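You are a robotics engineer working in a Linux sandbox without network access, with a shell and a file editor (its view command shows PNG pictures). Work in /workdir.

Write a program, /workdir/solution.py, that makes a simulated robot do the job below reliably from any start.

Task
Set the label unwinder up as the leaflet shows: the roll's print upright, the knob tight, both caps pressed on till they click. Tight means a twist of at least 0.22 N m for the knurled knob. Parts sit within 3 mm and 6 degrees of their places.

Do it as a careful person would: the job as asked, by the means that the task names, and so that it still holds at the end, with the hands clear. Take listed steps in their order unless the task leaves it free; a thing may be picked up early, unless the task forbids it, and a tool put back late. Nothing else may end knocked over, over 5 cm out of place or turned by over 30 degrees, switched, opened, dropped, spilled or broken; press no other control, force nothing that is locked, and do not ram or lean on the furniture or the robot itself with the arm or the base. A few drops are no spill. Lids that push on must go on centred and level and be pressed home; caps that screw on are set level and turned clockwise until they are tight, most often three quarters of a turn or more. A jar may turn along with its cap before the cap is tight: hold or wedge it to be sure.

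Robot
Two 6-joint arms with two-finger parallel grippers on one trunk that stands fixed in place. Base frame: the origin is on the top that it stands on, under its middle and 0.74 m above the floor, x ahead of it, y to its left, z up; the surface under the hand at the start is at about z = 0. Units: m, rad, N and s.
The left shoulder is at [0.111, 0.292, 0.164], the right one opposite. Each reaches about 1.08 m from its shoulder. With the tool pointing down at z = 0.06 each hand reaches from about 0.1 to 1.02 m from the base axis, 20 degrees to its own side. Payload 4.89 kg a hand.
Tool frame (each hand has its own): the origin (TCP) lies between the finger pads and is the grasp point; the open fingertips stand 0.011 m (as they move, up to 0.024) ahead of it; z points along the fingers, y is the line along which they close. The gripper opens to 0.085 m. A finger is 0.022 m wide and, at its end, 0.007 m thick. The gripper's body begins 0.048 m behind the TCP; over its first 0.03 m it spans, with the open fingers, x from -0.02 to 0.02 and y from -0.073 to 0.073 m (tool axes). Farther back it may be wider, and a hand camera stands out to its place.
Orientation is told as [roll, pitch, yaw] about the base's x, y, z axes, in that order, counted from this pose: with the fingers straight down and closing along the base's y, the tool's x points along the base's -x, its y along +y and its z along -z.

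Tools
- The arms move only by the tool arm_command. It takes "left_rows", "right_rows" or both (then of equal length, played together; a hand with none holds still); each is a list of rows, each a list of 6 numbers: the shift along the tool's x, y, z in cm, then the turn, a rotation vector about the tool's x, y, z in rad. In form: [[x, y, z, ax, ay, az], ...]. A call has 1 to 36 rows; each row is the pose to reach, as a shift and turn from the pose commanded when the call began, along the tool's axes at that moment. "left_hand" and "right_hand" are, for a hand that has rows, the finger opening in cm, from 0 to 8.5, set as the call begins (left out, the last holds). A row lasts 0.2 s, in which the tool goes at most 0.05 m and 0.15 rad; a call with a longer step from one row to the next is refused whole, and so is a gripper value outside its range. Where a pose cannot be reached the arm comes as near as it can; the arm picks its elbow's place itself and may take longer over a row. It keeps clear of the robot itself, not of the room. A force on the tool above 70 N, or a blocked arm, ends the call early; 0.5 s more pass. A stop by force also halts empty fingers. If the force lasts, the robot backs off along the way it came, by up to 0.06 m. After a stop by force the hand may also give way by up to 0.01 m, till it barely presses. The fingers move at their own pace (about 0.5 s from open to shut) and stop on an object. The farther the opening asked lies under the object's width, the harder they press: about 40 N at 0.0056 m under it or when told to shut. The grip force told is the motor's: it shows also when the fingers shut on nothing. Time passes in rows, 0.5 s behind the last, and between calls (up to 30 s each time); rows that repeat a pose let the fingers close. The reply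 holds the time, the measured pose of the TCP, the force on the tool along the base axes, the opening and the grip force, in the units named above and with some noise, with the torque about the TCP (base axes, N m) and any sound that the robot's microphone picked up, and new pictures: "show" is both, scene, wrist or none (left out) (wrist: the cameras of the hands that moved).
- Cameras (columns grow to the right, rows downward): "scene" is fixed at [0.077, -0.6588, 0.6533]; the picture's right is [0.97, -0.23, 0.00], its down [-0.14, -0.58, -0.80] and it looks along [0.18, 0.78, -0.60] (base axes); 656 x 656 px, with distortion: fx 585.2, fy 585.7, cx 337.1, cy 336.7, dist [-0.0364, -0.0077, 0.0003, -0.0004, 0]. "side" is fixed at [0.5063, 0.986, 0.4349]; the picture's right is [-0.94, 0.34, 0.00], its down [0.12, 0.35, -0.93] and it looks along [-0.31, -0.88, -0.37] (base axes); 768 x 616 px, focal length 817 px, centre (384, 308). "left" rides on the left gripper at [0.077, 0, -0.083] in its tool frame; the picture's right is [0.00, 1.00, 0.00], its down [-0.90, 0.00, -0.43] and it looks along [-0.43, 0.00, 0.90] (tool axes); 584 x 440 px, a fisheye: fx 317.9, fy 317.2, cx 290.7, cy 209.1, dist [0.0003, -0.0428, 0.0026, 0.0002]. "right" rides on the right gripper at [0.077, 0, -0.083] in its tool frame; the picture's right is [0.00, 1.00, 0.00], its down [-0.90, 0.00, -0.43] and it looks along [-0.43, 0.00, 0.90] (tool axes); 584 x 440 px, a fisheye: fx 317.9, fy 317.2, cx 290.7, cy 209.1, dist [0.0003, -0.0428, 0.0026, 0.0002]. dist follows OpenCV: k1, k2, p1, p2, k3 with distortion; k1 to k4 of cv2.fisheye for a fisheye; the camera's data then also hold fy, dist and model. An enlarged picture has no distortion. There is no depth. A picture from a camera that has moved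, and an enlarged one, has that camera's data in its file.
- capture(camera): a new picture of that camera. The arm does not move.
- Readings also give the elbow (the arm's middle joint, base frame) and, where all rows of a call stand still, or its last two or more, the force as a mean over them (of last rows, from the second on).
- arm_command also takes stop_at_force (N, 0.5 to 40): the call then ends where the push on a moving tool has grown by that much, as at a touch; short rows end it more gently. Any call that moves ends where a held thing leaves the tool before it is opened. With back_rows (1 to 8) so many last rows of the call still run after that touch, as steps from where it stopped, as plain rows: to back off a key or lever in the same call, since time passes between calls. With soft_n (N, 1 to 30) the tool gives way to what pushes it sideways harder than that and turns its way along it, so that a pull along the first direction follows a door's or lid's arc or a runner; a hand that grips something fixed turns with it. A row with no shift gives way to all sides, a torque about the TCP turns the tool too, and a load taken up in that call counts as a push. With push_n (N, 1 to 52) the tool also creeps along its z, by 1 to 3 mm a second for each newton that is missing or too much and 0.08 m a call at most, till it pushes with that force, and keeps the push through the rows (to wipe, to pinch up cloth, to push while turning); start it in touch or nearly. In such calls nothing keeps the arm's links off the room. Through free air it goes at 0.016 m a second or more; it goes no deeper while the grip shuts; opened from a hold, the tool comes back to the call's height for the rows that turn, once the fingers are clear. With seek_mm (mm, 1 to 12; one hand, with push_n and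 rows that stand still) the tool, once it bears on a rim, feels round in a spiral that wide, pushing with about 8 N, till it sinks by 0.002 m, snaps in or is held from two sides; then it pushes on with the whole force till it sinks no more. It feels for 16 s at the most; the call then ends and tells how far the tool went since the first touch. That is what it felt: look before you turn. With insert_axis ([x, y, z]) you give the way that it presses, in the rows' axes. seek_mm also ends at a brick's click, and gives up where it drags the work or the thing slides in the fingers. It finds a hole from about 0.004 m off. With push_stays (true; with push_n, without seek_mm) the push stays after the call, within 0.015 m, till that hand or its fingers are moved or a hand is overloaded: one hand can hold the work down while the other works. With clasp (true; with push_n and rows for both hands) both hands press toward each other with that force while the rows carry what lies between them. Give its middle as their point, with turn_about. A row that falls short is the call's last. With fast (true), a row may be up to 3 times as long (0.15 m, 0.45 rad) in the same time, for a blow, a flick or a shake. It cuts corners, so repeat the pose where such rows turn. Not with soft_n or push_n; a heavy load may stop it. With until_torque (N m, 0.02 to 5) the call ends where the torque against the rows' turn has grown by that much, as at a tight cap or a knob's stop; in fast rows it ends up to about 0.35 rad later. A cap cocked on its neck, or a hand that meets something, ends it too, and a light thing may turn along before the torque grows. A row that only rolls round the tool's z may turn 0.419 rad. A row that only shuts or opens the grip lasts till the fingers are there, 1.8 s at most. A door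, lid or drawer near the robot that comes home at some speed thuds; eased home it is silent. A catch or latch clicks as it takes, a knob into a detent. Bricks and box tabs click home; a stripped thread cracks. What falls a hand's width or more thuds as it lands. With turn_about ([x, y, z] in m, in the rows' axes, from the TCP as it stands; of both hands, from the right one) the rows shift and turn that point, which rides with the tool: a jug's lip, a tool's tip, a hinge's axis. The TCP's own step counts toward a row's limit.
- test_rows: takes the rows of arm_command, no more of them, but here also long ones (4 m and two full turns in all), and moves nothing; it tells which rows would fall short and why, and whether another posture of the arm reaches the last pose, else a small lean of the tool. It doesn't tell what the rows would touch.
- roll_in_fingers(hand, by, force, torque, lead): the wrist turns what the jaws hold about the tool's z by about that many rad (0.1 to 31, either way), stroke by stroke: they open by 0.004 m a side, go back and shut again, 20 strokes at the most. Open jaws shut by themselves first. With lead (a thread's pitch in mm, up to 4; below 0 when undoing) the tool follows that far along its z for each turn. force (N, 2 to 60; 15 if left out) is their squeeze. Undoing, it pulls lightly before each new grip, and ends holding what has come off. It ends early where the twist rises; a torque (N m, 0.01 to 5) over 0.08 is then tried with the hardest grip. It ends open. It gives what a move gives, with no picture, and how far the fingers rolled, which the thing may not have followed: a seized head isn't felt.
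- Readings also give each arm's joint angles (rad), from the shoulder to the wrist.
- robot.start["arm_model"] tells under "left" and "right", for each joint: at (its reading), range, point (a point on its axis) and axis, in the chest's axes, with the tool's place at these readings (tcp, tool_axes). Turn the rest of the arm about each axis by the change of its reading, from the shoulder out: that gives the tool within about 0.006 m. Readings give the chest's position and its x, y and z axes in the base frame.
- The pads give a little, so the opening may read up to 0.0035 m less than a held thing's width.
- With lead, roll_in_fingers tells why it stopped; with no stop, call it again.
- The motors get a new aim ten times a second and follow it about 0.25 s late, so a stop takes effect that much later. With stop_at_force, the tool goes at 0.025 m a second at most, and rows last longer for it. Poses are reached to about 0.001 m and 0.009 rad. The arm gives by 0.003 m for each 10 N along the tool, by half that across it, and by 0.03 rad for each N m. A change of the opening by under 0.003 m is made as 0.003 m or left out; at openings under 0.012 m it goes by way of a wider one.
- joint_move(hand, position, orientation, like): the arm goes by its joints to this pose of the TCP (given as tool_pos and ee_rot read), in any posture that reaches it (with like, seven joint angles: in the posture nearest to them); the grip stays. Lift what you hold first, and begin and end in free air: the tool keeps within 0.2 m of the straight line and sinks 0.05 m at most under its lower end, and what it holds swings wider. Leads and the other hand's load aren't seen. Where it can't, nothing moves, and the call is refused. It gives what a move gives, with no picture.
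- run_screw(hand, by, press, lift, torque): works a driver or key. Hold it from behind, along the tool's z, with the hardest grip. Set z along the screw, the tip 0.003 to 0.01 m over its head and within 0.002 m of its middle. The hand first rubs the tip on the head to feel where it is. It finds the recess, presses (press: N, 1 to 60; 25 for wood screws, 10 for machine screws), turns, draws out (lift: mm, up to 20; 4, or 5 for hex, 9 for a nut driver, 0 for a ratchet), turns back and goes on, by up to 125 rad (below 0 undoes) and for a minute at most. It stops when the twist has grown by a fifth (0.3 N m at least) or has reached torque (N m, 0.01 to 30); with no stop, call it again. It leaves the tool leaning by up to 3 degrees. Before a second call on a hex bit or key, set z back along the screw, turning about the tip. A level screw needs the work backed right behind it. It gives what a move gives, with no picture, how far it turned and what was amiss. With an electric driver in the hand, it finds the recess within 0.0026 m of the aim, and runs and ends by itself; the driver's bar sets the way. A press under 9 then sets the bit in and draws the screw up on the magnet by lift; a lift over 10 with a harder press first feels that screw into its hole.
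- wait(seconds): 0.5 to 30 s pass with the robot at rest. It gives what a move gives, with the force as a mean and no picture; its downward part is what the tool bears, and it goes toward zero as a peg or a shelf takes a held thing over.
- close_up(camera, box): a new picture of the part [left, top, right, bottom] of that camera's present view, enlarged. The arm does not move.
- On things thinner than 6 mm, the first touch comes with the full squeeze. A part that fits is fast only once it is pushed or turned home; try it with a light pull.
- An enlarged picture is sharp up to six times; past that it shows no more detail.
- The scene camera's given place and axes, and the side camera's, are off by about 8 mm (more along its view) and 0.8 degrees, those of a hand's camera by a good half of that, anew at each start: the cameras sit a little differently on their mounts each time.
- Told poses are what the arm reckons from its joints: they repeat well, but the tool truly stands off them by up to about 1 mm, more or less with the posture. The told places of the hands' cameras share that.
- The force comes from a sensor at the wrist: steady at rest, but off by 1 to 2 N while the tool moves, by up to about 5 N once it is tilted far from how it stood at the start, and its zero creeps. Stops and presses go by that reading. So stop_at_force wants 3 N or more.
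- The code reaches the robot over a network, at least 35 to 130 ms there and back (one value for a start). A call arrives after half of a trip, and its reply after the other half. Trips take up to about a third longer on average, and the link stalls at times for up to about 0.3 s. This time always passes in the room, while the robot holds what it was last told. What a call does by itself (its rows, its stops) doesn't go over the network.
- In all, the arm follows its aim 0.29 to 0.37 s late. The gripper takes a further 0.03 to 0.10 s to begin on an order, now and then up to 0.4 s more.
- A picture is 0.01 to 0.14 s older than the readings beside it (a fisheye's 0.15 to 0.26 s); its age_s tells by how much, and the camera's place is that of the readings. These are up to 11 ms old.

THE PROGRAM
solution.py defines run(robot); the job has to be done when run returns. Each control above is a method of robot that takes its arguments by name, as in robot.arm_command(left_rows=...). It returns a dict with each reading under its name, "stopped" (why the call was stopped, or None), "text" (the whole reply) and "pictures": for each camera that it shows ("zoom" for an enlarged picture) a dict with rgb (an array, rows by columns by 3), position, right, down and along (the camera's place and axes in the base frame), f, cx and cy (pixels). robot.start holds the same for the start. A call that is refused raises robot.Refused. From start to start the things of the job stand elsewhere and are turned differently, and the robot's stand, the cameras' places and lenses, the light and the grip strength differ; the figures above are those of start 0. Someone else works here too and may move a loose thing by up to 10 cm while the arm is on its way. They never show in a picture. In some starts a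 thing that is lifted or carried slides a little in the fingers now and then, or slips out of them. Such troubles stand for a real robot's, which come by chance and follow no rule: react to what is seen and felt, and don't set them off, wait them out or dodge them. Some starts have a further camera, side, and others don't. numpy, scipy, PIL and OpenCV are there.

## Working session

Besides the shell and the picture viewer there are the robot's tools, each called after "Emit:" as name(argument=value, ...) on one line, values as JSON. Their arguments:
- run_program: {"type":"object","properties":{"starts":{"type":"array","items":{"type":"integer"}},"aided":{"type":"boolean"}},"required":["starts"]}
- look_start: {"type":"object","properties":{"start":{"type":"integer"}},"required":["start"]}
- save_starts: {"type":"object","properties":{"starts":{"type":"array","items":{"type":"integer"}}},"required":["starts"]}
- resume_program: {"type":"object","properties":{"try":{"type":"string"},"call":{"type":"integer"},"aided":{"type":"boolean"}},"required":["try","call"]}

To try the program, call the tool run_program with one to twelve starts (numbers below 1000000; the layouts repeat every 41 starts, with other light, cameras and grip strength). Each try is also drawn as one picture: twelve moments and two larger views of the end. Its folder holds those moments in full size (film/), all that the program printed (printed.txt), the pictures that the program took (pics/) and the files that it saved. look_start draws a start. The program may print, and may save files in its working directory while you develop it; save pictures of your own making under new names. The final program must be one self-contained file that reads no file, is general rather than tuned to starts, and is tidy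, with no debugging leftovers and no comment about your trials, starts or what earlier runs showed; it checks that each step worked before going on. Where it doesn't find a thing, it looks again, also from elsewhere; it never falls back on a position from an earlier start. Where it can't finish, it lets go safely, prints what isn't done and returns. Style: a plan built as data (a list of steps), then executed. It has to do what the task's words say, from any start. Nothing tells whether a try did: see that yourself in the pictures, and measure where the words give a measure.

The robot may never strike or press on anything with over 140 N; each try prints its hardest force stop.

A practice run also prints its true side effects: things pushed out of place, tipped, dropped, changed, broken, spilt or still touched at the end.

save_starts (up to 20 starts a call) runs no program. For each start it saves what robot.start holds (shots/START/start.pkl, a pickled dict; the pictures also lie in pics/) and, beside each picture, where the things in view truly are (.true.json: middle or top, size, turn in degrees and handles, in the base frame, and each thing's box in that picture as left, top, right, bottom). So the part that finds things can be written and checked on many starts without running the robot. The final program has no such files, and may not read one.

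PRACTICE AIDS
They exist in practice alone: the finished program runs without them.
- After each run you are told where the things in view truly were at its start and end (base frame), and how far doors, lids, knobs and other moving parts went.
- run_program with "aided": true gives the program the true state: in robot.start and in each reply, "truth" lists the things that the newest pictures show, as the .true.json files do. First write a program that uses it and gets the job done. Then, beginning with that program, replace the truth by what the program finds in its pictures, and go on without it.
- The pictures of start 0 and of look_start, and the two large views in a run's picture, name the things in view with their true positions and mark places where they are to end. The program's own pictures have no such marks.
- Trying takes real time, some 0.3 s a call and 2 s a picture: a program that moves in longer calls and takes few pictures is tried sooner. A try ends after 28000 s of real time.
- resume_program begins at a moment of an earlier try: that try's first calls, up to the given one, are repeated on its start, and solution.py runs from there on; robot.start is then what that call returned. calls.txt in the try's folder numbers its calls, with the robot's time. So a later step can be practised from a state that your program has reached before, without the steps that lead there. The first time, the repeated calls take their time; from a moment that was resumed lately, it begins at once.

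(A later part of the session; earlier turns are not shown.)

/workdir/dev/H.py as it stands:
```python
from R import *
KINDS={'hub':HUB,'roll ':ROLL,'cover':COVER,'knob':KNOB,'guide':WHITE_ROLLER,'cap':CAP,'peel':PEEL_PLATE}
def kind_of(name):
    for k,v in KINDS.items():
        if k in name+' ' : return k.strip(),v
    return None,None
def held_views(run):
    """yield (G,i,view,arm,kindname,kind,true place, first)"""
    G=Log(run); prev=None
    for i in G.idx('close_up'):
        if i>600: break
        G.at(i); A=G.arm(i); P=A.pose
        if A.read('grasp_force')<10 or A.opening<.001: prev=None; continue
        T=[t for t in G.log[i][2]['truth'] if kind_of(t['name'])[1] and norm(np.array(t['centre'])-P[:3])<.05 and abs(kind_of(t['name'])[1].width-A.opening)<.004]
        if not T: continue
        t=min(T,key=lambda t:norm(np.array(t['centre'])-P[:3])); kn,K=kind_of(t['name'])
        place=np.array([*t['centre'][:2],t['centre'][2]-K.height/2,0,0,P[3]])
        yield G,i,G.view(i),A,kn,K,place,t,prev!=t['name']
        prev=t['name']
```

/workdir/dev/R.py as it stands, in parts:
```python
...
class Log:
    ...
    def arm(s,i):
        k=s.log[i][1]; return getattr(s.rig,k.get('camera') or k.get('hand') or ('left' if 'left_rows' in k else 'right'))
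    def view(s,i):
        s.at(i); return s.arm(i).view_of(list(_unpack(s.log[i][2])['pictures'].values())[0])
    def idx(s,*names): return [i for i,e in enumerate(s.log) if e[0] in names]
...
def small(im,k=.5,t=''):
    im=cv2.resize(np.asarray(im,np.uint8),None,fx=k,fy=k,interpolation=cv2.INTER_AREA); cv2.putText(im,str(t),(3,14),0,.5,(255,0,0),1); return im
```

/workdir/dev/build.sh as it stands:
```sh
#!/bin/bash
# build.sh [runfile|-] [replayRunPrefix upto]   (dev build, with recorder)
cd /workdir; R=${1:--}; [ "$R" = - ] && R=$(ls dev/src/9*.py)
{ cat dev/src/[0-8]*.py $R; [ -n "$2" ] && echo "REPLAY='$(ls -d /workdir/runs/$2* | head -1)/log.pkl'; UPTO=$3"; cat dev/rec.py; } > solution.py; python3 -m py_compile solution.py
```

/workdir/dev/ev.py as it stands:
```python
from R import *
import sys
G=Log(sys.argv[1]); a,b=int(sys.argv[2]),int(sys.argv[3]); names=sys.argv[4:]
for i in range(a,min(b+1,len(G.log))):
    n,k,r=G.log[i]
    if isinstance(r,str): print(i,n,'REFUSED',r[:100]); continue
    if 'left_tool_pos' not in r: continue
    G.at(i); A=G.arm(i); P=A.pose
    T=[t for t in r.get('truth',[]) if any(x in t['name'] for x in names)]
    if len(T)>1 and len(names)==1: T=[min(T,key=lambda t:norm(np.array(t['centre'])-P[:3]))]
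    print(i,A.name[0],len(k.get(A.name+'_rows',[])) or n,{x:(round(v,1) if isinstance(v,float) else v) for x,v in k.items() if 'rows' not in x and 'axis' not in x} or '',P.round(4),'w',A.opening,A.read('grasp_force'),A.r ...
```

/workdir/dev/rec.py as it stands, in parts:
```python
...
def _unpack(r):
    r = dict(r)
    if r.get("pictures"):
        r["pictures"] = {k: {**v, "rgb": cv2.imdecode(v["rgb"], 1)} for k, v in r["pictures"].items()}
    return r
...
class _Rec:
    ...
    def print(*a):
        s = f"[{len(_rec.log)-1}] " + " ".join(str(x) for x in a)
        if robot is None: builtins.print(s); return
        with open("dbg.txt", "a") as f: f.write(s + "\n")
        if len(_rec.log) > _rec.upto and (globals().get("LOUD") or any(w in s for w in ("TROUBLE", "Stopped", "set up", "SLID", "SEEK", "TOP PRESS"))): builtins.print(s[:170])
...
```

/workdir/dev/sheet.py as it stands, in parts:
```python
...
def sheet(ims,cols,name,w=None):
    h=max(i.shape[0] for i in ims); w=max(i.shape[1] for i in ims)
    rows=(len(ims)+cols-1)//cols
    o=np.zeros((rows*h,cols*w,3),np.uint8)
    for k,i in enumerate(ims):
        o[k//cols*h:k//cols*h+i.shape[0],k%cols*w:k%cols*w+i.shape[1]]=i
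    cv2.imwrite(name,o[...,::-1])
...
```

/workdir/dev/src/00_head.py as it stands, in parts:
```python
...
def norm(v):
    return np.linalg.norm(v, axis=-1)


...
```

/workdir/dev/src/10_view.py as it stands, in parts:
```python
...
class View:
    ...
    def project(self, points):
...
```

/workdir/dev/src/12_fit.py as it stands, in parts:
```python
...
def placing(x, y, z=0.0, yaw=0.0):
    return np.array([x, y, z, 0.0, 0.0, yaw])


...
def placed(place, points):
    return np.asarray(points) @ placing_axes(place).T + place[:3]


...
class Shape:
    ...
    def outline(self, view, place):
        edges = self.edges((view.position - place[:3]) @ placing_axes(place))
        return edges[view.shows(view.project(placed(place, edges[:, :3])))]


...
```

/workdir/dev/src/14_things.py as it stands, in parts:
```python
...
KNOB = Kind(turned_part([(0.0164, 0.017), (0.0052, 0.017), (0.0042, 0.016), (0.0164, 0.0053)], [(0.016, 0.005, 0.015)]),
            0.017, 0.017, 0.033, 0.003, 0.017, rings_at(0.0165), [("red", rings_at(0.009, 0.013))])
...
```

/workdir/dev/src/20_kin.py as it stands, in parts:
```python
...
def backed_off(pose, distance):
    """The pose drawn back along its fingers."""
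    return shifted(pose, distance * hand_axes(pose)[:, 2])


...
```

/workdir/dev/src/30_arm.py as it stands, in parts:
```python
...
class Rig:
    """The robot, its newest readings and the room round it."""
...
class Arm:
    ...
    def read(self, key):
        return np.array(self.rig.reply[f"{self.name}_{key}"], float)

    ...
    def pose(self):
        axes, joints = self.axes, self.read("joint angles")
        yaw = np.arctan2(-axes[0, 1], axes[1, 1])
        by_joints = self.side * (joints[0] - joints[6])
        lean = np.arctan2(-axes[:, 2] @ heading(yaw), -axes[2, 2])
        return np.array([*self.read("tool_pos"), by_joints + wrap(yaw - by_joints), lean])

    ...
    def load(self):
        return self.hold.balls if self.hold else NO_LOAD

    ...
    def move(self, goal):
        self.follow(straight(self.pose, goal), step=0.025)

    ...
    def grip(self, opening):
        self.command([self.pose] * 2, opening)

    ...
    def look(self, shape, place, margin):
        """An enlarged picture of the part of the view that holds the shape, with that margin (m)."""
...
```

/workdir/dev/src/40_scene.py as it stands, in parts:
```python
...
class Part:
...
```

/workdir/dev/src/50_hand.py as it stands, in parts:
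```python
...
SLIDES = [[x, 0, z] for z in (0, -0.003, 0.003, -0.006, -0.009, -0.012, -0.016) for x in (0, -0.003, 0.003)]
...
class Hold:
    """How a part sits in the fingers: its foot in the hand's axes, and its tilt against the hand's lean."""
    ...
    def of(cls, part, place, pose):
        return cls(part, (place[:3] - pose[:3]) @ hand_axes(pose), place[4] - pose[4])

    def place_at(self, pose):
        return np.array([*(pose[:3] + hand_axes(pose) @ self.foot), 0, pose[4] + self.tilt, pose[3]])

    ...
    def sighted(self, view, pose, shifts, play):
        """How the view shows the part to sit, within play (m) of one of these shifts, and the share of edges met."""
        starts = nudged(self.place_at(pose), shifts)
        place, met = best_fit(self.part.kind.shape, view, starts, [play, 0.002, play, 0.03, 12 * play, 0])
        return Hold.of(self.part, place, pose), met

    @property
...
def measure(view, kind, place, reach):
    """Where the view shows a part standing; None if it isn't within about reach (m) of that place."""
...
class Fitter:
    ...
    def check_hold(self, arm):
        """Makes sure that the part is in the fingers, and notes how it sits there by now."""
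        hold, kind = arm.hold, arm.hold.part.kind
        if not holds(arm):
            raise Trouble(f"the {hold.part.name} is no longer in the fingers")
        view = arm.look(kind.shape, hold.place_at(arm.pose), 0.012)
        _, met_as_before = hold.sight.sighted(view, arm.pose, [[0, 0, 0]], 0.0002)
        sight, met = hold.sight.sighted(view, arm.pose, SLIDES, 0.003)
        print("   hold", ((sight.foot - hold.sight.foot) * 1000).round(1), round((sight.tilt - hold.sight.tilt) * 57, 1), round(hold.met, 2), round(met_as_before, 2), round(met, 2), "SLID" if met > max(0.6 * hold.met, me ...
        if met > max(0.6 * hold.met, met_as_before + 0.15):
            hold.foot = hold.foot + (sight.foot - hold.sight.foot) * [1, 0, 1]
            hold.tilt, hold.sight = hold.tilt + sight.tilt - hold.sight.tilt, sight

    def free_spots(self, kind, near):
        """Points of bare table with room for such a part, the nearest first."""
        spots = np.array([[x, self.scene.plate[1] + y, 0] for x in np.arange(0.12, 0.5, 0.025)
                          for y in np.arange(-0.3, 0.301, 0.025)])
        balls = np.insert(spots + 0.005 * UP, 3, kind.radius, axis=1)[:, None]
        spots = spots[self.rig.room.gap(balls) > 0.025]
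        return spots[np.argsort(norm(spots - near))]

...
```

```bash
cd /workdir/dev; python3 - <<'E'
p='src/50_hand.py'; s=open(p).read()
a=s.index('        _, met_as_before = '); b=s.index('    def free_spots')
s=s[:a]+'''        _, met_as_before = hold.sight.sighted(view, arm.pose, [[0, 0, 0]], 0)
        sight, met = hold.sight.sighted(view, arm.pose, SLIDES, 0.003)
        moved = apparent_shift(kind.shape, view, hold.sight.place_at(arm.pose), sight.place_at(arm.pose))
        print("   hold", ((sight.foot - hold.sight.foot) * 1000).round(1), round((sight.tilt - hold.sight.tilt) * 57, 1), round(moved * 1000, 1), np.round([hold.met, met_as_before, met], 2), "SLID" if moved > 0.001 and met > max(0.6 * hold.met, met_as_before + 0.1) else "")  #DBG
        if moved > 0.001 and met > max(0.6 * hold.met, met_as_before + 0.1):
            hold.foot = hold.foot + (sight.foot - hold.sight.foot) * [1, 0, 1]
            hold.tilt, hold.sight = hold.tilt + sight.tilt - hold.sight.tilt, sight

'''+s[b:]
s=s.replace('''        return Hold.of(self.part, place, pose), met
''','''        sight = Hold.of(self.part, place, pose)
        sight.foot[1] = 0
        return sight, met
''')
open(p,'w').write(s)
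p='src/12_fit.py'; s=open(p).read()
s=s.rstrip()+'''


def apparent_shift(shape, view, before, after):
    """How far the shape's edges move across the view (m) between two placings."""
    points = shape.outline(view, before)[:, :3]
    pixels = norm(view.project(placed(after, points)) - view.project(placed(before, points)))
    return np.sqrt(np.mean(pixels ** 2)) * norm(before[:3] - view.position) / view.picture["f"]


'''
open(p,'w').write(s)
E
cat > t.py <<'E'
from H import *
for run in ['016_start2','016_start4','016_start6']:
    print(run); n=0
    for G,i,v,A,kn,K,place,t,first in held_views(run):
        if i>320 and run[-1]=='2' or i>245 and run[-1]=='6': break
        P=A.pose
        if first:
            q=place+[.002*np.cos(P[3]),.002*np.sin(P[3]),0,0,0,0]; q[2]=K.foot
            p=measure(v,K,q,.002)
            hold=Hold.of(Part('',K),p,P); hold.foot[1]=0; f0=Hold.of(Part('',K),place,P).foot
            hold.sight,hold.met=hold.sighted(v,P,[[0,0,0]],.002)
            continue
        _,m0=hold.sight.sighted(v,P,[[0,0,0]],0)
        s,m=hold.sight.sighted(v,P,SLIDES,.003); mv=apparent_shift(K.shape,v,hold.sight.place_at(P),s.place_at(P))
        if mv>.0005: print(i,kn,'true',((Hold.of(hold.part,place,P).foot-f0)*1000).round(0)[::2],t['tilt'],'|',((s.foot-hold.sight.foot)*1000).round(1),round((s.tilt-hold.sight.tilt)*57,1),round(mv*1000,1),np.round([hold.met,m0,m],2),'SLID'*int(m>max(.6*hold.met,m0+.1) and mv>.001))
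E
python3 t.py | grep -v measure; ./build.sh
```

```text
016_start2
85 hub true [ 0. -0.] 0 | [-0.7  0.  -0.4] 0.2 0.9 [0.83 0.5  0.79] 
292 peel true [-1. -0.] 2 | [-1.7  0.   4. ] -1.0 1.7 [0.6 0.4 0.6] SLID
295 peel true [-1.  0.] 0 | [-3.8  0.   2. ] 1.6 1.6 [0.6  0.37 0.65] SLID
298 peel true [-1.  0.] 0 | [-2.7  0.   1.3] 1.3 1.1 [0.6  0.38 0.65] SLID
301 peel true [ 1. -0.] 1 | [-4.4  0.   2.6] 1.9 1.7 [0.6  0.39 0.6 ] SLID
016_start4
86 hub true [-1. -1.] 0 | [-0.1  0.  -0.6] 0.1 0.6 [0.88 0.47 0.8 ] 
110 roll true [-1. -0.] 0 | [-0.2  0.  -0.3] 0.0 0.5 [0.75 0.37 0.72] 
158 knob true [-0. -1.] 3 | [-0.   0.  -0.8] 0.1 0.6 [0.69 0.34 0.71] 
175 knob true [0. 1.] 2 | [-1.6  0.   2.2] 1.8 0.6 [0.69 0.39 0.78] 
199 guide true [ 1. -5.] 0 | [ 0.3  0.  -5.2] -0.2 4.6 [0.67 0.2  0.82] SLID
218 guide true [-0.  0.] 0 | [-0.3  0.  -0.3] -0.0 0.6 [0.8  0.64 0.83] 
244 cap true [-0.  3.] 0 | [-0.5  0.   2.1] 0.3 1.1 [0.92 0.51 0.99] SLID
016_start6
167 guide true [-0. -0.] 1 | [-0.7  0.   0. ] 0.1 0.7 [0.71 0.54 0.72] 
187 guide true [ 0. -0.] 0 | [1.4 0.  0.2] -0.1 1.6 [0.83 0.51 0.8 ] SLID
231 cap true [-0.  0.] 1 | [ 0.7  0.  -0.1] 0.1 0.6 [0.96 0.59 0.96] 
234 cap true [0. 1.] 0 | [0.6 0.  0.2] 0.2 0.7 [0.96 0.61 0.97] 
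236 cap true [-0.  2.] 0 | [-0.1  0.   1.3] 0.4 1.0 [0.96 0.52 0.96] 
238 cap true [-1.  4.] 0 | [-0.3  0.   3.1] 0.5 2.2 [0.96 0.18 0.95] SLID
240 cap true [-1.  4.] 0 | [-0.4  0.   3.5] 0.5 2.3 [0.96 0.18 0.93] SLID
245 cap true [0. 4.] 6 | [-0.1  0.   3.7] 0.0 2.6 [0.96 0.15 0.92] SLID
```

Emit:
run_program(starts=[1,2,3,5,6,7], aided=true)

```text
start 1: the program ran to its end; ended at 551 s after 252 calls; force stops 0; side effects: none; picture: runs/017_start1/film.png
truly, at the start (base frame, m): hub flange middle [0.061, 0.21, 0.025], turned 46.0 degrees; basil label roll middle [0.384, 0.348, 0.023], turned -122.0 degrees; cover flange middle [0.256, 0.334, 0.009], turned -152.0 degrees; guide roller middle [0.227, -0.148, 0.025], turned -160.0 degrees; guide roller middle [0.387, 0.008, 0.025], turned -82.0 degrees; peel plate middle [0.296, -0.136, 0.036], turned -122.0 degrees; knurled knob middle [0.139, 0.092, 0.009], turned 72.0 degrees; retaining cap middle [0.426, -0.235, 0.008], turned 46.0 degrees; retaining cap middle [0.106, -0.047, 0.008], turned -125.0 degrees; leaflet middle [0.566, 0.222, 0.133], turned -86.0 degrees; plate stand middle [0.296, -0.136, 0.008], turned -122.0 degrees
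truly, at the end (base frame, m): hub flange middle [0.285, 0.17, 0.041], turned 16.0 degrees; basil label roll middle [0.285, 0.17, 0.042], turned -121.0 degrees; cover flange middle [0.285, 0.17, 0.075], turned -166.0 degrees; guide roller middle [0.325, 0.074, 0.041], turned -85.0 degrees; guide roller middle [0.25, 0.045, 0.041], turned -7.0 degrees; peel plate middle [0.285, -0.007, 0.04], turned 180.0 degrees; knurled knob middle [0.285, 0.17, 0.092], turned -17.0 degrees; retaining cap middle [0.25, 0.045, 0.075], turned 91.0 degrees; retaining cap middle [0.325, 0.075, 0.075], turned -154.0 degrees
[252] The label unwinder is set up.

start 2: the program ran to its end; ended at 624 s after 298 calls; force stops 0; side effects: none; picture: runs/017_start2/film.png
truly, at the start (base frame, m): hub flange middle [0.136, 0.043, 0.025], turned 170.0 degrees; basil label roll middle [0.219, 0.259, 0.023], turned -48.0 degrees; cover flange middle [0.569, 0.384, 0.009], turned -36.0 degrees; guide roller middle [0.283, -0.134, 0.025], turned -5.0 degrees; guide roller middle [0.358, -0.166, 0.025], turned 85.0 degrees; peel plate middle [0.449, -0.189, 0.036], turned -98.0 degrees; knurled knob middle [0.323, 0.326, 0.009], turned -65.0 degrees; retaining cap middle [0.443, -0.068, 0.008], turned 102.0 degrees; retaining cap middle [0.467, 0.02, 0.008], turned -24.0 degrees; leaflet middle [0.609, 0.053, 0.133], turned -88.0 degrees; plate stand middle [0.449, -0.189, 0.008], turned -98.0 degrees; thick roller middle [0.31, -0.342, 0.03], turned -90.0 degrees
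truly, at the end (base frame, m): hub flange middle [0.335, 0.12, 0.041], turned 50.0 degrees; basil label roll middle [0.335, 0.12, 0.042], turned -62.0 degrees; cover flange middle [0.336, 0.12, 0.075], turned -81.0 degrees; guide roller middle [0.375, 0.025, 0.041], turned 10.0 degrees; guide roller middle [0.301, -0.005, 0.041], turned 26.0 degrees; peel plate middle [0.334, -0.057, 0.04], turned 180.0 degrees; knurled knob middle [0.335, 0.12, 0.092], turned -122.0 degrees; retaining cap middle [0.3, -0.005, 0.075], turned 72.0 degrees; retaining cap middle [0.375, 0.025, 0.075], turned -24.0 degrees
[298] The label unwinder is set up.

start 3: the program ran to its end; ended at 394 s after 254 calls; force stops 0; side effects: reel knob is still touched; picture: runs/017_start3/film.png
truly, at the start (base frame, m): hub flange middle [0.114, 0.272, 0.025], turned 178.0 degrees; basil label roll middle [0.199, 0.145, 0.023], turned -116.0 degrees; cover flange middle [0.331, 0.222, 0.009], turned -96.0 degrees; guide roller middle [0.272, -0.151, 0.025], turned 51.0 degrees; guide roller middle [0.313, -0.284, 0.025], turned -3.0 degrees; peel plate middle [0.398, -0.215, 0.036], turned -69.0 degrees; knurled knob middle [0.287, 0.422, 0.009], turned -72.0 degrees; retaining cap middle [0.215, -0.258, 0.008], turned -23.0 degrees; retaining cap middle [0.208, -0.106, 0.008], turned -122.0 degrees; leaflet middle [0.611, 0.127, 0.133], turned -93.0 degrees; plate stand middle [0.398, -0.215, 0.008], turned -69.0 degrees
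truly, at the end (base frame, m): hub flange middle [0.336, 0.07, 0.041], turned 163.0 degrees; basil label roll middle [0.336, 0.07, 0.042], turned -101.0 degrees; cover flange middle [0.335, 0.07, 0.075], turned -96.0 degrees; guide roller middle [0.272, -0.151, 0.025], turned 51.0 degrees; guide roller middle [0.313, -0.284, 0.025], turned -3.0 degrees; peel plate middle [0.398, -0.215, 0.036], turned -69.0 degrees; knurled knob middle [0.335, 0.07, 0.095], turned 0.0 degrees; retaining cap middle [0.215, -0.258, 0.008], turned -23.0 degrees; retaining cap middle [0.208, -0.106, 0.008], turned -122.0 degrees; leaflet middle [0.611, 0.127, 0.133], turned -93.0 degrees; plate stand middle [0.398, -0.215, 0.008], turned -69.0 degrees
[140] TROUBLE the right arm was stopped on its way: stopped in row 7 (right hand): the held thing left the tool; the commanded pose is now the measured one
[219] TROUBLE the fingers do not get round the knob
[238] TROUBLE the knob does not go on
[245] TROUBLE the knob does not go on
[254] TROUBLE the knob does not go on
[254] Stopped: the knob could not be fitted. Not done: knob, white roller, blue roller, white roller's cap, blue roller's cap, peel plate.

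start 5: the program ran to its end; ended at 731 s after 343 calls; force stops 0; side effects: none; picture: runs/017_start5/film.png
truly, at the start (base frame, m): hub flange middle [0.085, 0.164, 0.025], turned 69.0 degrees; basil label roll middle [0.469, 0.421, 0.023], turned -81.0 degrees; cover flange middle [0.275, 0.233, 0.009], turned -173.0 degrees; guide roller middle [0.328, -0.202, 0.025], turned 152.0 degrees; guide roller middle [0.204, -0.235, 0.025], turned 76.0 degrees; peel plate middle [0.409, -0.187, 0.036], turned -72.0 degrees; knurled knob middle [0.431, -0.031, 0.009], turned 136.0 degrees; retaining cap middle [0.286, -0.27, 0.008], turned -81.0 degrees; retaining cap middle [0.148, -0.025, 0.008], turned -130.0 degrees; plate stand middle [0.409, -0.187, 0.008], turned -72.0 degrees; leaflet middle [0.58, 0.123, 0.133], turned -89.0 degrees; thumb nut middle [0.385, -0.465, 0.009], turned -90.0 degrees; thick roller middle [0.26, -0.392, 0.03], turned -90.0 degrees
truly, at the end (base frame, m): hub flange middle [0.285, 0.069, 0.041], turned 56.0 degrees; basil label roll middle [0.285, 0.069, 0.042], turned -110.0 degrees; cover flange middle [0.284, 0.07, 0.075], turned 177.0 degrees; guide roller middle [0.325, -0.025, 0.041], turned 137.0 degrees; guide roller middle [0.25, -0.056, 0.041], turned 31.0 degrees; peel plate middle [0.285, -0.107, 0.04], turned 0.0 degrees; knurled knob middle [0.285, 0.07, 0.092], turned 122.0 degrees; retaining cap middle [0.25, -0.055, 0.075], turned -82.0 degrees; retaining cap middle [0.325, -0.025, 0.075], turned -26.0 degrees
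[126] TROUBLE the left arm was stopped on its way: stopped in row 7 (left hand): the held thing left the tool; the commanded pose is now the measured one
[318] TROUBLE the peel plate does not show at its seat
[325] TROUBLE the peel plate does not show at its seat
[332] TROUBLE the peel plate does not show at its seat
[343] The label unwinder is set up.

start 6: the program ran to its end; ended at 370 s after 256 calls; force stops 0; side effects: none; picture: runs/017_start6/film.png
truly, at the start (base frame, m): hub flange middle [0.141, -0.074, 0.025], turned -52.0 degrees; basil label roll middle [0.112, 0.151, 0.023], turned -137.0 degrees; cover flange middle [0.282, 0.227, 0.009], turned -68.0 degrees; guide roller middle [0.395, 0.082, 0.025], turned 151.0 degrees; guide roller middle [0.18, 0.049, 0.025], turned -21.0 degrees; peel plate middle [0.288, -0.193, 0.036], turned -106.0 degrees; knurled knob middle [0.388, 0.227, 0.009], turned -121.0 degrees; retaining cap middle [0.187, -0.196, 0.008], turned -56.0 degrees; retaining cap middle [0.423, -0.062, 0.008], turned 11.0 degrees; leaflet middle [0.565, 0.084, 0.133], turned -86.0 degrees; plate stand middle [0.288, -0.193, 0.008], turned -106.0 degrees
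truly, at the end (base frame, m): hub flange middle [0.174, -0.025, 0.031], turned -54.0 degrees; basil label roll middle [0.112, 0.151, 0.023], turned -137.0 degrees; cover flange middle [0.282, 0.227, 0.009], turned -68.0 degrees; guide roller middle [0.395, 0.082, 0.025], turned 151.0 degrees; guide roller middle [0.18, 0.049, 0.025], turned -21.0 degrees; peel plate middle [0.288, -0.193, 0.036], turned -106.0 degrees; knurled knob middle [0.388, 0.227, 0.009], turned -121.0 degrees; retaining cap middle [0.187, -0.196, 0.008], turned -56.0 degrees; retaining cap middle [0.423, -0.062, 0.008], turned 11.0 degrees; plate stand middle [0.288, -0.193, 0.008], turned -106.0 degrees; thick roller middle [0.26, -0.392, 0.03], turned -90.0 degrees; leaflet middle [0.565, 0.084, 0.133], turned -86.0 degrees; thinnest roller middle [0.26, -0.45, 0.03], turned -90.0 degrees
[85] TROUBLE the right arm was stopped on its way: stopped in row 5 (right hand): the held thing left the tool; the commanded pose is now the measured one
[160] TROUBLE the fingers do not get round the hub flange
[192] TROUBLE the fingers do not get round the hub flange
[224] TROUBLE the fingers do not get round the hub flange
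[256] TROUBLE the fingers do not get round the hub flange
[256] Stopped: the hub flange could not be fitted. Not done: hub flange, label roll, cover flange, knob, white roller, blue roller, white roller's cap, blue roller's cap,

start 7: the program ran to its end; ended at 536 s after 232 calls; force stops 0; side effects: none; picture: runs/017_start7/film.png
truly, at the start (base frame, m): hub flange middle [0.142, 0.149, 0.025], turned 124.0 degrees; basil label roll middle [0.465, 0.335, 0.023], turned 92.0 degrees; cover flange middle [0.454, 0.138, 0.009], turned -170.0 degrees; guide roller middle [0.136, 0.039, 0.025], turned 34.0 degrees; guide roller middle [0.081, -0.215, 0.025], turned -108.0 degrees; peel plate middle [0.291, -0.216, 0.036], turned -128.0 degrees; knurled knob middle [0.294, 0.351, 0.009], turned -127.0 degrees; retaining cap middle [0.213, 0.006, 0.008], turned -127.0 degrees; retaining cap middle [0.485, 0.025, 0.008], turned 73.0 degrees; leaflet middle [0.624, 0.085, 0.133], turned -90.0 degrees; plate stand middle [0.291, -0.216, 0.008], turned -128.0 degrees
truly, at the end (base frame, m): hub flange middle [0.335, 0.12, 0.041], turned 108.0 degrees; basil label roll middle [0.335, 0.121, 0.042], turned 92.0 degrees; cover flange middle [0.335, 0.12, 0.075], turned 55.0 degrees; guide roller middle [0.105, 0.019, 0.013], turned -57.0 degrees; guide roller middle [0.3, -0.005, 0.041], turned -139.0 degrees; peel plate middle [0.291, -0.216, 0.036], turned -128.0 degrees; knurled knob middle [0.335, 0.12, 0.092], turned -172.0 degrees; retaining cap middle [0.213, 0.006, 0.008], turned -127.0 degrees; retaining cap middle [0.485, 0.025, 0.008], turned 73.0 degrees
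[188] TROUBLE the left arm was stopped on its way: stopped in row 6 (left hand): the held thing left the tool; the commanded pose is now the measured one
[232] TROUBLE the blue roller is not to be seen
[232] Stopped: the blue roller could not be fitted. Not done: blue roller, white roller's cap, blue roller's cap, peel plate.
```

```bash
cd /workdir/dev; python3 slides.py 017_start{1,2,3,5,6,7} | cut -c1-200; python3 ev.py 017_start3 137 143 knob;  python3 ev.py 017_start5 123 129 cover; python3 ev.py 017_start6 81 88 hub; python3 ev.py 017_start7 185 191 guide
```

```text
== uns/017_start1
== uns/017_start2
149 knurled knob total [ 0.4  0.2 -0.1] tilt 0 z 0.117 rows 5 ['stop_at_force'] nd): the force on the tool changed  
== uns/017_start3
140 LEFT knurled knob tcp [0.2863 0.4217 0.1105] [([0.246, 0.353, 0.009], 180)] None
== uns/017_start5
126 LEFT cover flange tcp [0.2753 0.2344 0.1134] [([0.276, 0.234, 0.009], 0)] None
== uns/017_start6
85 LEFT hub flange tcp [0.2101 0.0074 0.1463] [([0.174, -0.025, 0.031], 7)] None
== uns/017_start7
144 knurled knob total [ 0.1 -0.3  0.3] tilt 0 z 0.117 rows 4 ['stop_at_force'] and): the force on the tool changed 
188 LEFT guide roller tcp [0.1361 0.0393 0.1246] [([0.105, 0.019, 0.013], 90), ([0.3, -0.005, 0.041], 0)] None
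138 r 2 {'right_hand': 2.5} [ 0.2861  0.4216  0.0249  1.047  -0.002 ] w 0.0332 24.6 [-0.2  0.3  0.5]   ([0.287, 0.422, 0.009], 2)
140 r 7  [ 0.2863  0.4217  0.1105  1.047  -0.002 ] w 0.0249 0.0 [ 0.   0.3 -0.3] the held thing left the tool; the co  ([0.246, 0.353, 0.009], 180)
141 r 2 {'right_hand': 3.9} [ 0.2863  0.4217  0.1105  1.047  -0.002 ] w 0.0387 0.0 [ 0.1  0.  -0.5]   ([0.246, 0.353, 0.009], 180)
142 r 6  [ 0.2861  0.4217  0.1702  1.047  -0.002 ] w 0.0387 0.1 [ 0.2 -0.4 -0.5]   ([0.246, 0.353, 0.009], 180)
143 r 2 {'right_hand': 5.3} [ 0.2861  0.4216  0.1702  1.047  -0.002 ] w 0.0528 0.0 [ 0.2 -0.5 -0.5]   ([0.246, 0.353, 0.009], 180)
124 l 2 {'left_hand': 2.4} [ 0.2752  0.2341  0.0286 -0.262  -0.003 ] w 0.0317 21.7 [ 0.4 -0.7  0.2]   ([0.276, 0.234, 0.009], 0)
126 l 7  [ 0.2753  0.2344  0.1134 -0.26   -0.002 ] w 0.024 0.1 [-0.1 -0.6 -0.7] the held thing left the tool; the co  ([0.276, 0.234, 0.009], 0)
127 l 2 {'left_hand': 3.8} [ 0.2753  0.2343  0.1135 -0.26   -0.    ] w 0.0381 0.0 [-0.1 -0.7 -1. ]   ([0.276, 0.234, 0.009], 0)
128 l 6  [ 0.2751  0.2342  0.1693 -0.262  -0.002 ] w 0.0381 0.0 [ 0.3 -0.5 -0.4]   ([0.276, 0.234, 0.009], 0)
129 l 2 {'left_hand': 5.2} [ 0.2752  0.2343  0.1692 -0.262  -0.003 ] w 0.0519 0.1 [ 0.3 -0.4 -0.6]   ([0.276, 0.234, 0.009], 0)
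81 r 2 {'right_hand': 1.7} [ 0.1416 -0.0725  0.0458  1.576   0.002 ] w 0.024 20.3 [0.2 0.3 1.1]   ([0.142, -0.073, 0.025], 0)
83 r 7  [ 0.1411 -0.0728  0.1305  1.576   0.002 ] w 0.024 20.5 [ 0.  -0.2 -0.6]   ([0.141, -0.074, 0.11], 0)
85 r 10  [0.2101 0.0074 0.1463 1.157  0.005 ] w 0.0172 0.1 [-0.4 -0.4 -0.5] the held thing left the tool; the co  ([0.174, -0.025, 0.031], 7)
86 r 2 {'right_hand': 3.1} [0.2102 0.0072 0.1462 1.157  0.008 ] w 0.0312 0.1 [-0.6 -0.2  0.1]   ([0.174, -0.025, 0.031], 7)
87 r 4  [0.2102 0.0074 0.1702 1.157  0.008 ] w 0.0312 0.0 [-0.8 -0.4 -0.4]   ([0.174, -0.025, 0.031], 7)
88 r 2 {'right_hand': 4.5} [0.2101 0.0073 0.1702 1.157  0.004 ] w 0.0451 0.0 [-0.6 -0.1 -0.3]   ([0.174, -0.025, 0.031], 7)
186 l 2 {'left_hand': 1.8} [ 0.1353  0.0393  0.0434 -3.4032 -0.007 ] w 0.0255 20.2 [-0.4 -0.7  0.1]   ([0.136, 0.039, 0.025], 0)
188 l 7  [ 0.1361  0.0393  0.1246 -3.4032 -0.002 ] w 0.018 0.1 [-0.7 -1.  -0.8] the held thing left the tool; the co  ([0.105, 0.019, 0.013], 90)
189 l 2 {'left_hand': 3.2} [ 0.1361  0.0393  0.1246 -3.4032 -0.002 ] w 0.032 0.0 [-0.8 -1.3 -0.8]   ([0.105, 0.019, 0.013], 90)
190 l 5  [ 0.136   0.0393  0.1701 -3.4032 -0.007 ] w 0.032 0.2 [-0.9 -0.9 -1. ]   ([0.105, 0.019, 0.013], 90)
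191 l 2 {'left_hand': 4.6} [ 0.136   0.0394  0.1699 -3.4032 -0.002 ] w 0.046 0.0 [-0.7 -0.8 -0.8]   ([0.105, 0.019, 0.013], 90)
```

```bash
cd /workdir/dev; cat > exp_grip.py <<'E'
UNDER=0.0025
def run(robot):
    rig=Rig(robot); arm=rig.right
    arm.grip(0.033-UNDER); print("Stopped", arm.opening, arm.read("grasp_force"))
    arm.look(KNOB.shape, placing(*arm.pose[:2]), 0.012)
    try: arm.move(backed_off(arm.pose, 0.085))
    except Trouble as e: print("TROUBLE", e)
    r=robot.wait(seconds=1.5)
    print("Stopped", arm.opening, [(t['centre'],t['tilt']) for t in r['truth'] if 'knob' in t['name']])
E
./build.sh dev/exp_grip.py; sed -n 135,142p ../runs/017_start3/calls.txt | cut -c1-150; python3 - <<'E'
import glob,json
n=0;bad=[]
for f in glob.glob('/workdir/shots/*/pics/*.true.json'):
    d=json.load(open(f)); d=d if isinstance(d,list) else d.get('things',d)
    for t in d:
        if 'label roll' in t['name']:
            n+=1
            if t.get('tilt'): bad.append((f,t['tilt']))
print(n,bad, len(glob.glob('/workdir/shots/*')))
E
```

```text
135 228.4 s arm_command
136 233.0 s arm_command
137 233.0 s close_up
138 234.5 s arm_command
139 234.5 s close_up
140 236.4 s arm_command
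141 237.7 s arm_command
142 239.7 s arm_command
160 [] 40
```

Emit:
resume_program(try="runs/017_start3", call=137, aided=true)

```text
start 3: the program ran to its end; ended at 233 s after 0 calls; force stops 0; side effects: none; picture: runs/018_start3/film.png
truly, at the start (base frame, m): hub flange middle [0.114, 0.272, 0.025], turned 178.0 degrees; basil label roll middle [0.199, 0.145, 0.023], turned -116.0 degrees; cover flange middle [0.331, 0.222, 0.009], turned -96.0 degrees; guide roller middle [0.272, -0.151, 0.025], turned 51.0 degrees; guide roller middle [0.313, -0.284, 0.025], turned -3.0 degrees; peel plate middle [0.398, -0.215, 0.036], turned -69.0 degrees; knurled knob middle [0.287, 0.422, 0.009], turned -72.0 degrees; retaining cap middle [0.215, -0.258, 0.008], turned -23.0 degrees; retaining cap middle [0.208, -0.106, 0.008], turned -122.0 degrees; leaflet middle [0.611, 0.127, 0.133], turned -93.0 degrees; plate stand middle [0.398, -0.215, 0.008], turned -69.0 degrees
truly, at the end (base frame, m): hub flange middle [0.336, 0.07, 0.041], turned 163.0 degrees; basil label roll middle [0.336, 0.07, 0.042], turned -101.0 degrees; cover flange middle [0.335, 0.07, 0.075], turned -96.0 degrees; guide roller middle [0.272, -0.151, 0.025], turned 51.0 degrees; guide roller middle [0.313, -0.284, 0.025], turned -3.0 degrees; peel plate middle [0.398, -0.215, 0.036], turned -69.0 degrees; knurled knob middle [0.287, 0.422, 0.009], turned -72.0 degrees; retaining cap middle [0.215, -0.258, 0.008], turned -23.0 degrees; retaining cap middle [0.208, -0.106, 0.008], turned -122.0 degrees; leaflet middle [0.611, 0.127, 0.133], turned -93.0 degrees
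Traceback (most recent call last):
  File "solution.py", line 1420, in run
    try: _run(_rec)
         ~~~~^^^^^^
  File "solution.py", line 1365, in run
    rig=Rig(robot); arm=rig.right
  File "solution.py", line 650, in __init__
    self.left, self.right = Arm(self, "left"), Arm(self, "right")
                            ~~~^^^^^^^^^^^^^^
  File "solution.py", line 672, in __init__
    self.lens = {key: value for key, value in start["pictures"][name].items() if key != "rgb"}
                                              ~~~~~~~~~~~~~~~~~^^^^^^
KeyError: 'left'
```

```bash
cd /workdir/dev; cat > exp_grip.py <<'E'
UNDER=0.0025
def run(robot):
    now=robot.start; robot.start=_unpack(pickle.load(open('/workdir/runs/017_start3/log.pkl','rb'))[0][2])
    rig=Rig(robot); arm=rig.right; rig.reply=[r for n,k,r in pickle.load(open('/workdir/runs/017_start3/log.pkl','rb'))[:138] if 'left_tool_pos' in r][-1]
    arm.grip(0.033-UNDER); print("Stopped", arm.opening, arm.read("grasp_force"))
    arm.look(KNOB.shape, placing(*arm.pose[:2]), 0.012)
    try: arm.move(backed_off(arm.pose, 0.085))
    except Trouble as e: print("TROUBLE", e)
    r=robot.wait(seconds=1.5)
    print("Stopped", arm.opening, [(t['centre'],t['tilt']) for t in r['truth'] if 'knob' in t['name']])
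E
./build.sh dev/exp_grip.py
```

```text
(no output)
```

Emit:
resume_program(try="runs/017_start3", call=137, aided=true)

```text
start 3: the program ran to its end; ended at 239 s after 4 calls; force stops 0; side effects: reel knob is still touched; picture: runs/019_start3/film.png
truly, at the start (base frame, m): hub flange middle [0.114, 0.272, 0.025], turned 178.0 degrees; basil label roll middle [0.199, 0.145, 0.023], turned -116.0 degrees; cover flange middle [0.331, 0.222, 0.009], turned -96.0 degrees; guide roller middle [0.272, -0.151, 0.025], turned 51.0 degrees; guide roller middle [0.313, -0.284, 0.025], turned -3.0 degrees; peel plate middle [0.398, -0.215, 0.036], turned -69.0 degrees; knurled knob middle [0.287, 0.422, 0.009], turned -72.0 degrees; retaining cap middle [0.215, -0.258, 0.008], turned -23.0 degrees; retaining cap middle [0.208, -0.106, 0.008], turned -122.0 degrees; leaflet middle [0.611, 0.127, 0.133], turned -93.0 degrees; plate stand middle [0.398, -0.215, 0.008], turned -69.0 degrees
truly, at the end (base frame, m): hub flange middle [0.336, 0.07, 0.041], turned 163.0 degrees; basil label roll middle [0.336, 0.07, 0.042], turned -101.0 degrees; cover flange middle [0.335, 0.07, 0.075], turned -96.0 degrees; guide roller middle [0.272, -0.151, 0.025], turned 51.0 degrees; guide roller middle [0.313, -0.284, 0.025], turned -3.0 degrees; peel plate middle [0.398, -0.215, 0.036], turned -69.0 degrees; knurled knob middle [0.287, 0.422, 0.094], turned -72.0 degrees; retaining cap middle [0.215, -0.258, 0.008], turned -23.0 degrees; retaining cap middle [0.208, -0.106, 0.008], turned -122.0 degrees; leaflet middle [0.611, 0.127, 0.133], turned -93.0 degrees
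[1] Stopped 0.0337 18.2
[4] Stopped 0.0337 [([0.287, 0.422, 0.094], 3)]
```

```bash
cd /workdir/dev; sed -i 's/UNDER=0.0025/UNDER=0.008/' exp_grip.py; ./build.sh dev/exp_grip.py
```

```text
(no output)
```

Emit:
resume_program(try="runs/017_start3", call=137, aided=true)

```text
start 3: the program ran to its end; ended at 239 s after 4 calls; force stops 0; side effects: reel knob is still touched; picture: runs/020_start3/film.png
truly, at the start (base frame, m): hub flange middle [0.114, 0.272, 0.025], turned 178.0 degrees; basil label roll middle [0.199, 0.145, 0.023], turned -116.0 degrees; cover flange middle [0.331, 0.222, 0.009], turned -96.0 degrees; guide roller middle [0.272, -0.151, 0.025], turned 51.0 degrees; guide roller middle [0.313, -0.284, 0.025], turned -3.0 degrees; peel plate middle [0.398, -0.215, 0.036], turned -69.0 degrees; knurled knob middle [0.287, 0.422, 0.009], turned -72.0 degrees; retaining cap middle [0.215, -0.258, 0.008], turned -23.0 degrees; retaining cap middle [0.208, -0.106, 0.008], turned -122.0 degrees; leaflet middle [0.611, 0.127, 0.133], turned -93.0 degrees; plate stand middle [0.398, -0.215, 0.008], turned -69.0 degrees
truly, at the end (base frame, m): hub flange middle [0.336, 0.07, 0.041], turned 163.0 degrees; basil label roll middle [0.336, 0.07, 0.042], turned -101.0 degrees; cover flange middle [0.335, 0.07, 0.075], turned -96.0 degrees; guide roller middle [0.272, -0.151, 0.025], turned 51.0 degrees; guide roller middle [0.313, -0.284, 0.025], turned -3.0 degrees; peel plate middle [0.398, -0.215, 0.036], turned -69.0 degrees; knurled knob middle [0.287, 0.422, 0.094], turned -72.0 degrees; retaining cap middle [0.215, -0.258, 0.008], turned -23.0 degrees; retaining cap middle [0.208, -0.106, 0.008], turned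 -122.0 degrees; leaflet middle [0.611, 0.127, 0.133], turned -93.0 degrees
[1] Stopped 0.0332 24.3
[4] Stopped 0.0332 [([0.287, 0.422, 0.094], 2)]
```

```bash
cd /workdir/dev; sed -n '/^\[14[0-9]\]/,$p' ../runs/017_start3/dbg.txt | cut -c1-130 | head -40; tail -22 ../runs/017_start5/dbg.txt | cut -c1-130; cat > t.py <<'E'
from H import *
G=Log('017_start3'); I=[i for i in G.idx('close_up') if i>140]; L=[]
for i in I[:3]+I[-7:-4]:
    v=G.view(i); L.append(small(v.rgb,300/max(v.rgb.shape[:2]),i))
G=Log('017_start6'); I=[i for i in G.idx('close_up','capture') if i>85]
for i in I[:1]+I[12:14]:
    v=G.view(i); L.append(small(v.rgb,300/max(v.rgb.shape[:2]),i))
G=Log('017_start5'); I=[i for i in G.idx('close_up') if i>315]
for i in I[:3]:
    v=G.view(i); L.append(small(v.rgb,300/max(v.rgb.shape[:2]),i))
sheet(L,6,'o.png')
E
python3 t.py
```

```text
[140] TROUBLE the right arm was stopped on its way: stopped in row 7 (right hand): the held thing left the tool; the commanded pos
[146]    at seat [ 0.5  2.  -6.7 25.6 14.6  0. ] 0.17
[192] knob right [0.246  0.3503 0.0258 1.0472 0.    ]
[194]    measure [0.2449 0.3522 0.    ] 0.29
[197] knob right [0.2437 0.3485 0.0258 1.0472 0.    ]
[199]    measure [0.2449 0.3518 0.    ] 0.31
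[202] knob right [0.2431 0.3479 0.0258 1.0472 0.    ]
[204]    measure [0.2449 0.3516 0.    ] 0.33
[207] knob right [0.2435 0.3482 0.0258 1.0472 0.    ]
[209]    measure [0.245  0.3517 0.    ] 0.32
[212] knob right [0.2435 0.3482 0.0258 1.0472 0.    ]
[214]    measure [0.2449 0.3519 0.    ] 0.31
[217] knob right [0.2439 0.3486 0.0258 1.0472 0.    ]
[219]    measure [0.2454 0.3515 0.    ] 0.35
[219] TROUBLE the fingers do not get round the knob
[224] knob right [0.2433 0.3487 0.0258 1.0472 0.    ]
[226]    measure [0.2455 0.3514 0.    ] 0.36
[229]    measure [0.2462 0.3527 1.0472] 0.41
[230]    closed 0.0328 24.8
[231]    measure [0.2458 0.353  1.047 ] 0.45
[235]    hold [-1.1  0.   0.7] 1.3 0.2 [0.64 0.59 0.59] 
[237]    lower False -3.8 None
[238]    hold [-1.4  0.   0.9] 1.8 0.3 [0.64 0.58 0.62] 
[238] TROUBLE the knob does not go on
[242]    hold [-1.4  0.   0.9] 1.3 0.3 [0.64 0.59 0.6 ] 
[244]    lower False -3.8 None
[245]    hold [-1.2  0.   0.9] 1.3 0.2 [0.64 0.6  0.62] 
[245] TROUBLE the knob does not go on
[249]    hold [-1.   0.   1.1] 1.3 0.3 [0.64 0.58 0.61] 
[251]    lower False -3.4 None
[252]    hold [-0.6  0.   0.4] 0.5 0.1 [0.64 0.6  0.61] 
[253]    lower False -4.2 None
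[254]    hold [-1.5  0.   1.2] 1.8 0.2 [0.64 0.61 0.61] 
[254] TROUBLE the knob does not go on
[254] Stopped: the knob could not be fitted. Not done: knob, white roller, blue roller, white roller's cap, blue roller's cap, pee
[290]    hold [ 0.3  0.  -0.4] -0.0 0.0 [0.85 0.91 0.97] 
[292]    lower True -0.1 snap
[295]    at seat [-0.   0.4  0.2 -2.4  0.5  0. ] 0.94
[298] peel plate left [ 0.4025 -0.1687  0.0619 -1.2216  0.    ]
[302] peel plate left [ 0.4077 -0.1821  0.0619 -1.3016  0.    ]
[304]    measure [ 0.4097 -0.1865  1.883 ] 0.99
[307]    measure [ 0.4097 -0.1858 -1.2602] 0.97
[308]    closed 0.0029 17.4
[309]    measure [ 0.4099 -0.1858 -1.2462] 0.75
[313]    hold [-0.3  0.   0.1] 0.2 0.2 [0.74 0.55 0.6 ] 
[315]    lower True 0.2 None
[318]    at seat [ -0.    0.    4.8   0.2 -18.7   0. ] 0.89
[318] TROUBLE the peel plate does not show at its seat
[324]    at seat [ -0.    0.1   4.3   0.2 -19.2   0. ] 0.85
[325]    at seat [ -0.1   0.1   4.3   0.1 -18.7   0. ] 0.87
[325] TROUBLE the peel plate does not show at its seat
[331]    at seat [  0.    0.2   4.3  -1.7 -19.2   0. ] 0.92
[332]    at seat [  0.    0.1   4.2  -0.6 -18.8   0. ] 0.93
[332] TROUBLE the peel plate does not show at its seat
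[338]    at seat [ -0.1   0.    4.3  -1.1 -19.1   0. ] 0.9
[339]    at seat [  1.    0.   -0.9  -2.5 -12.3   0. ] 0.91
[343] The label unwinder is set up.
```

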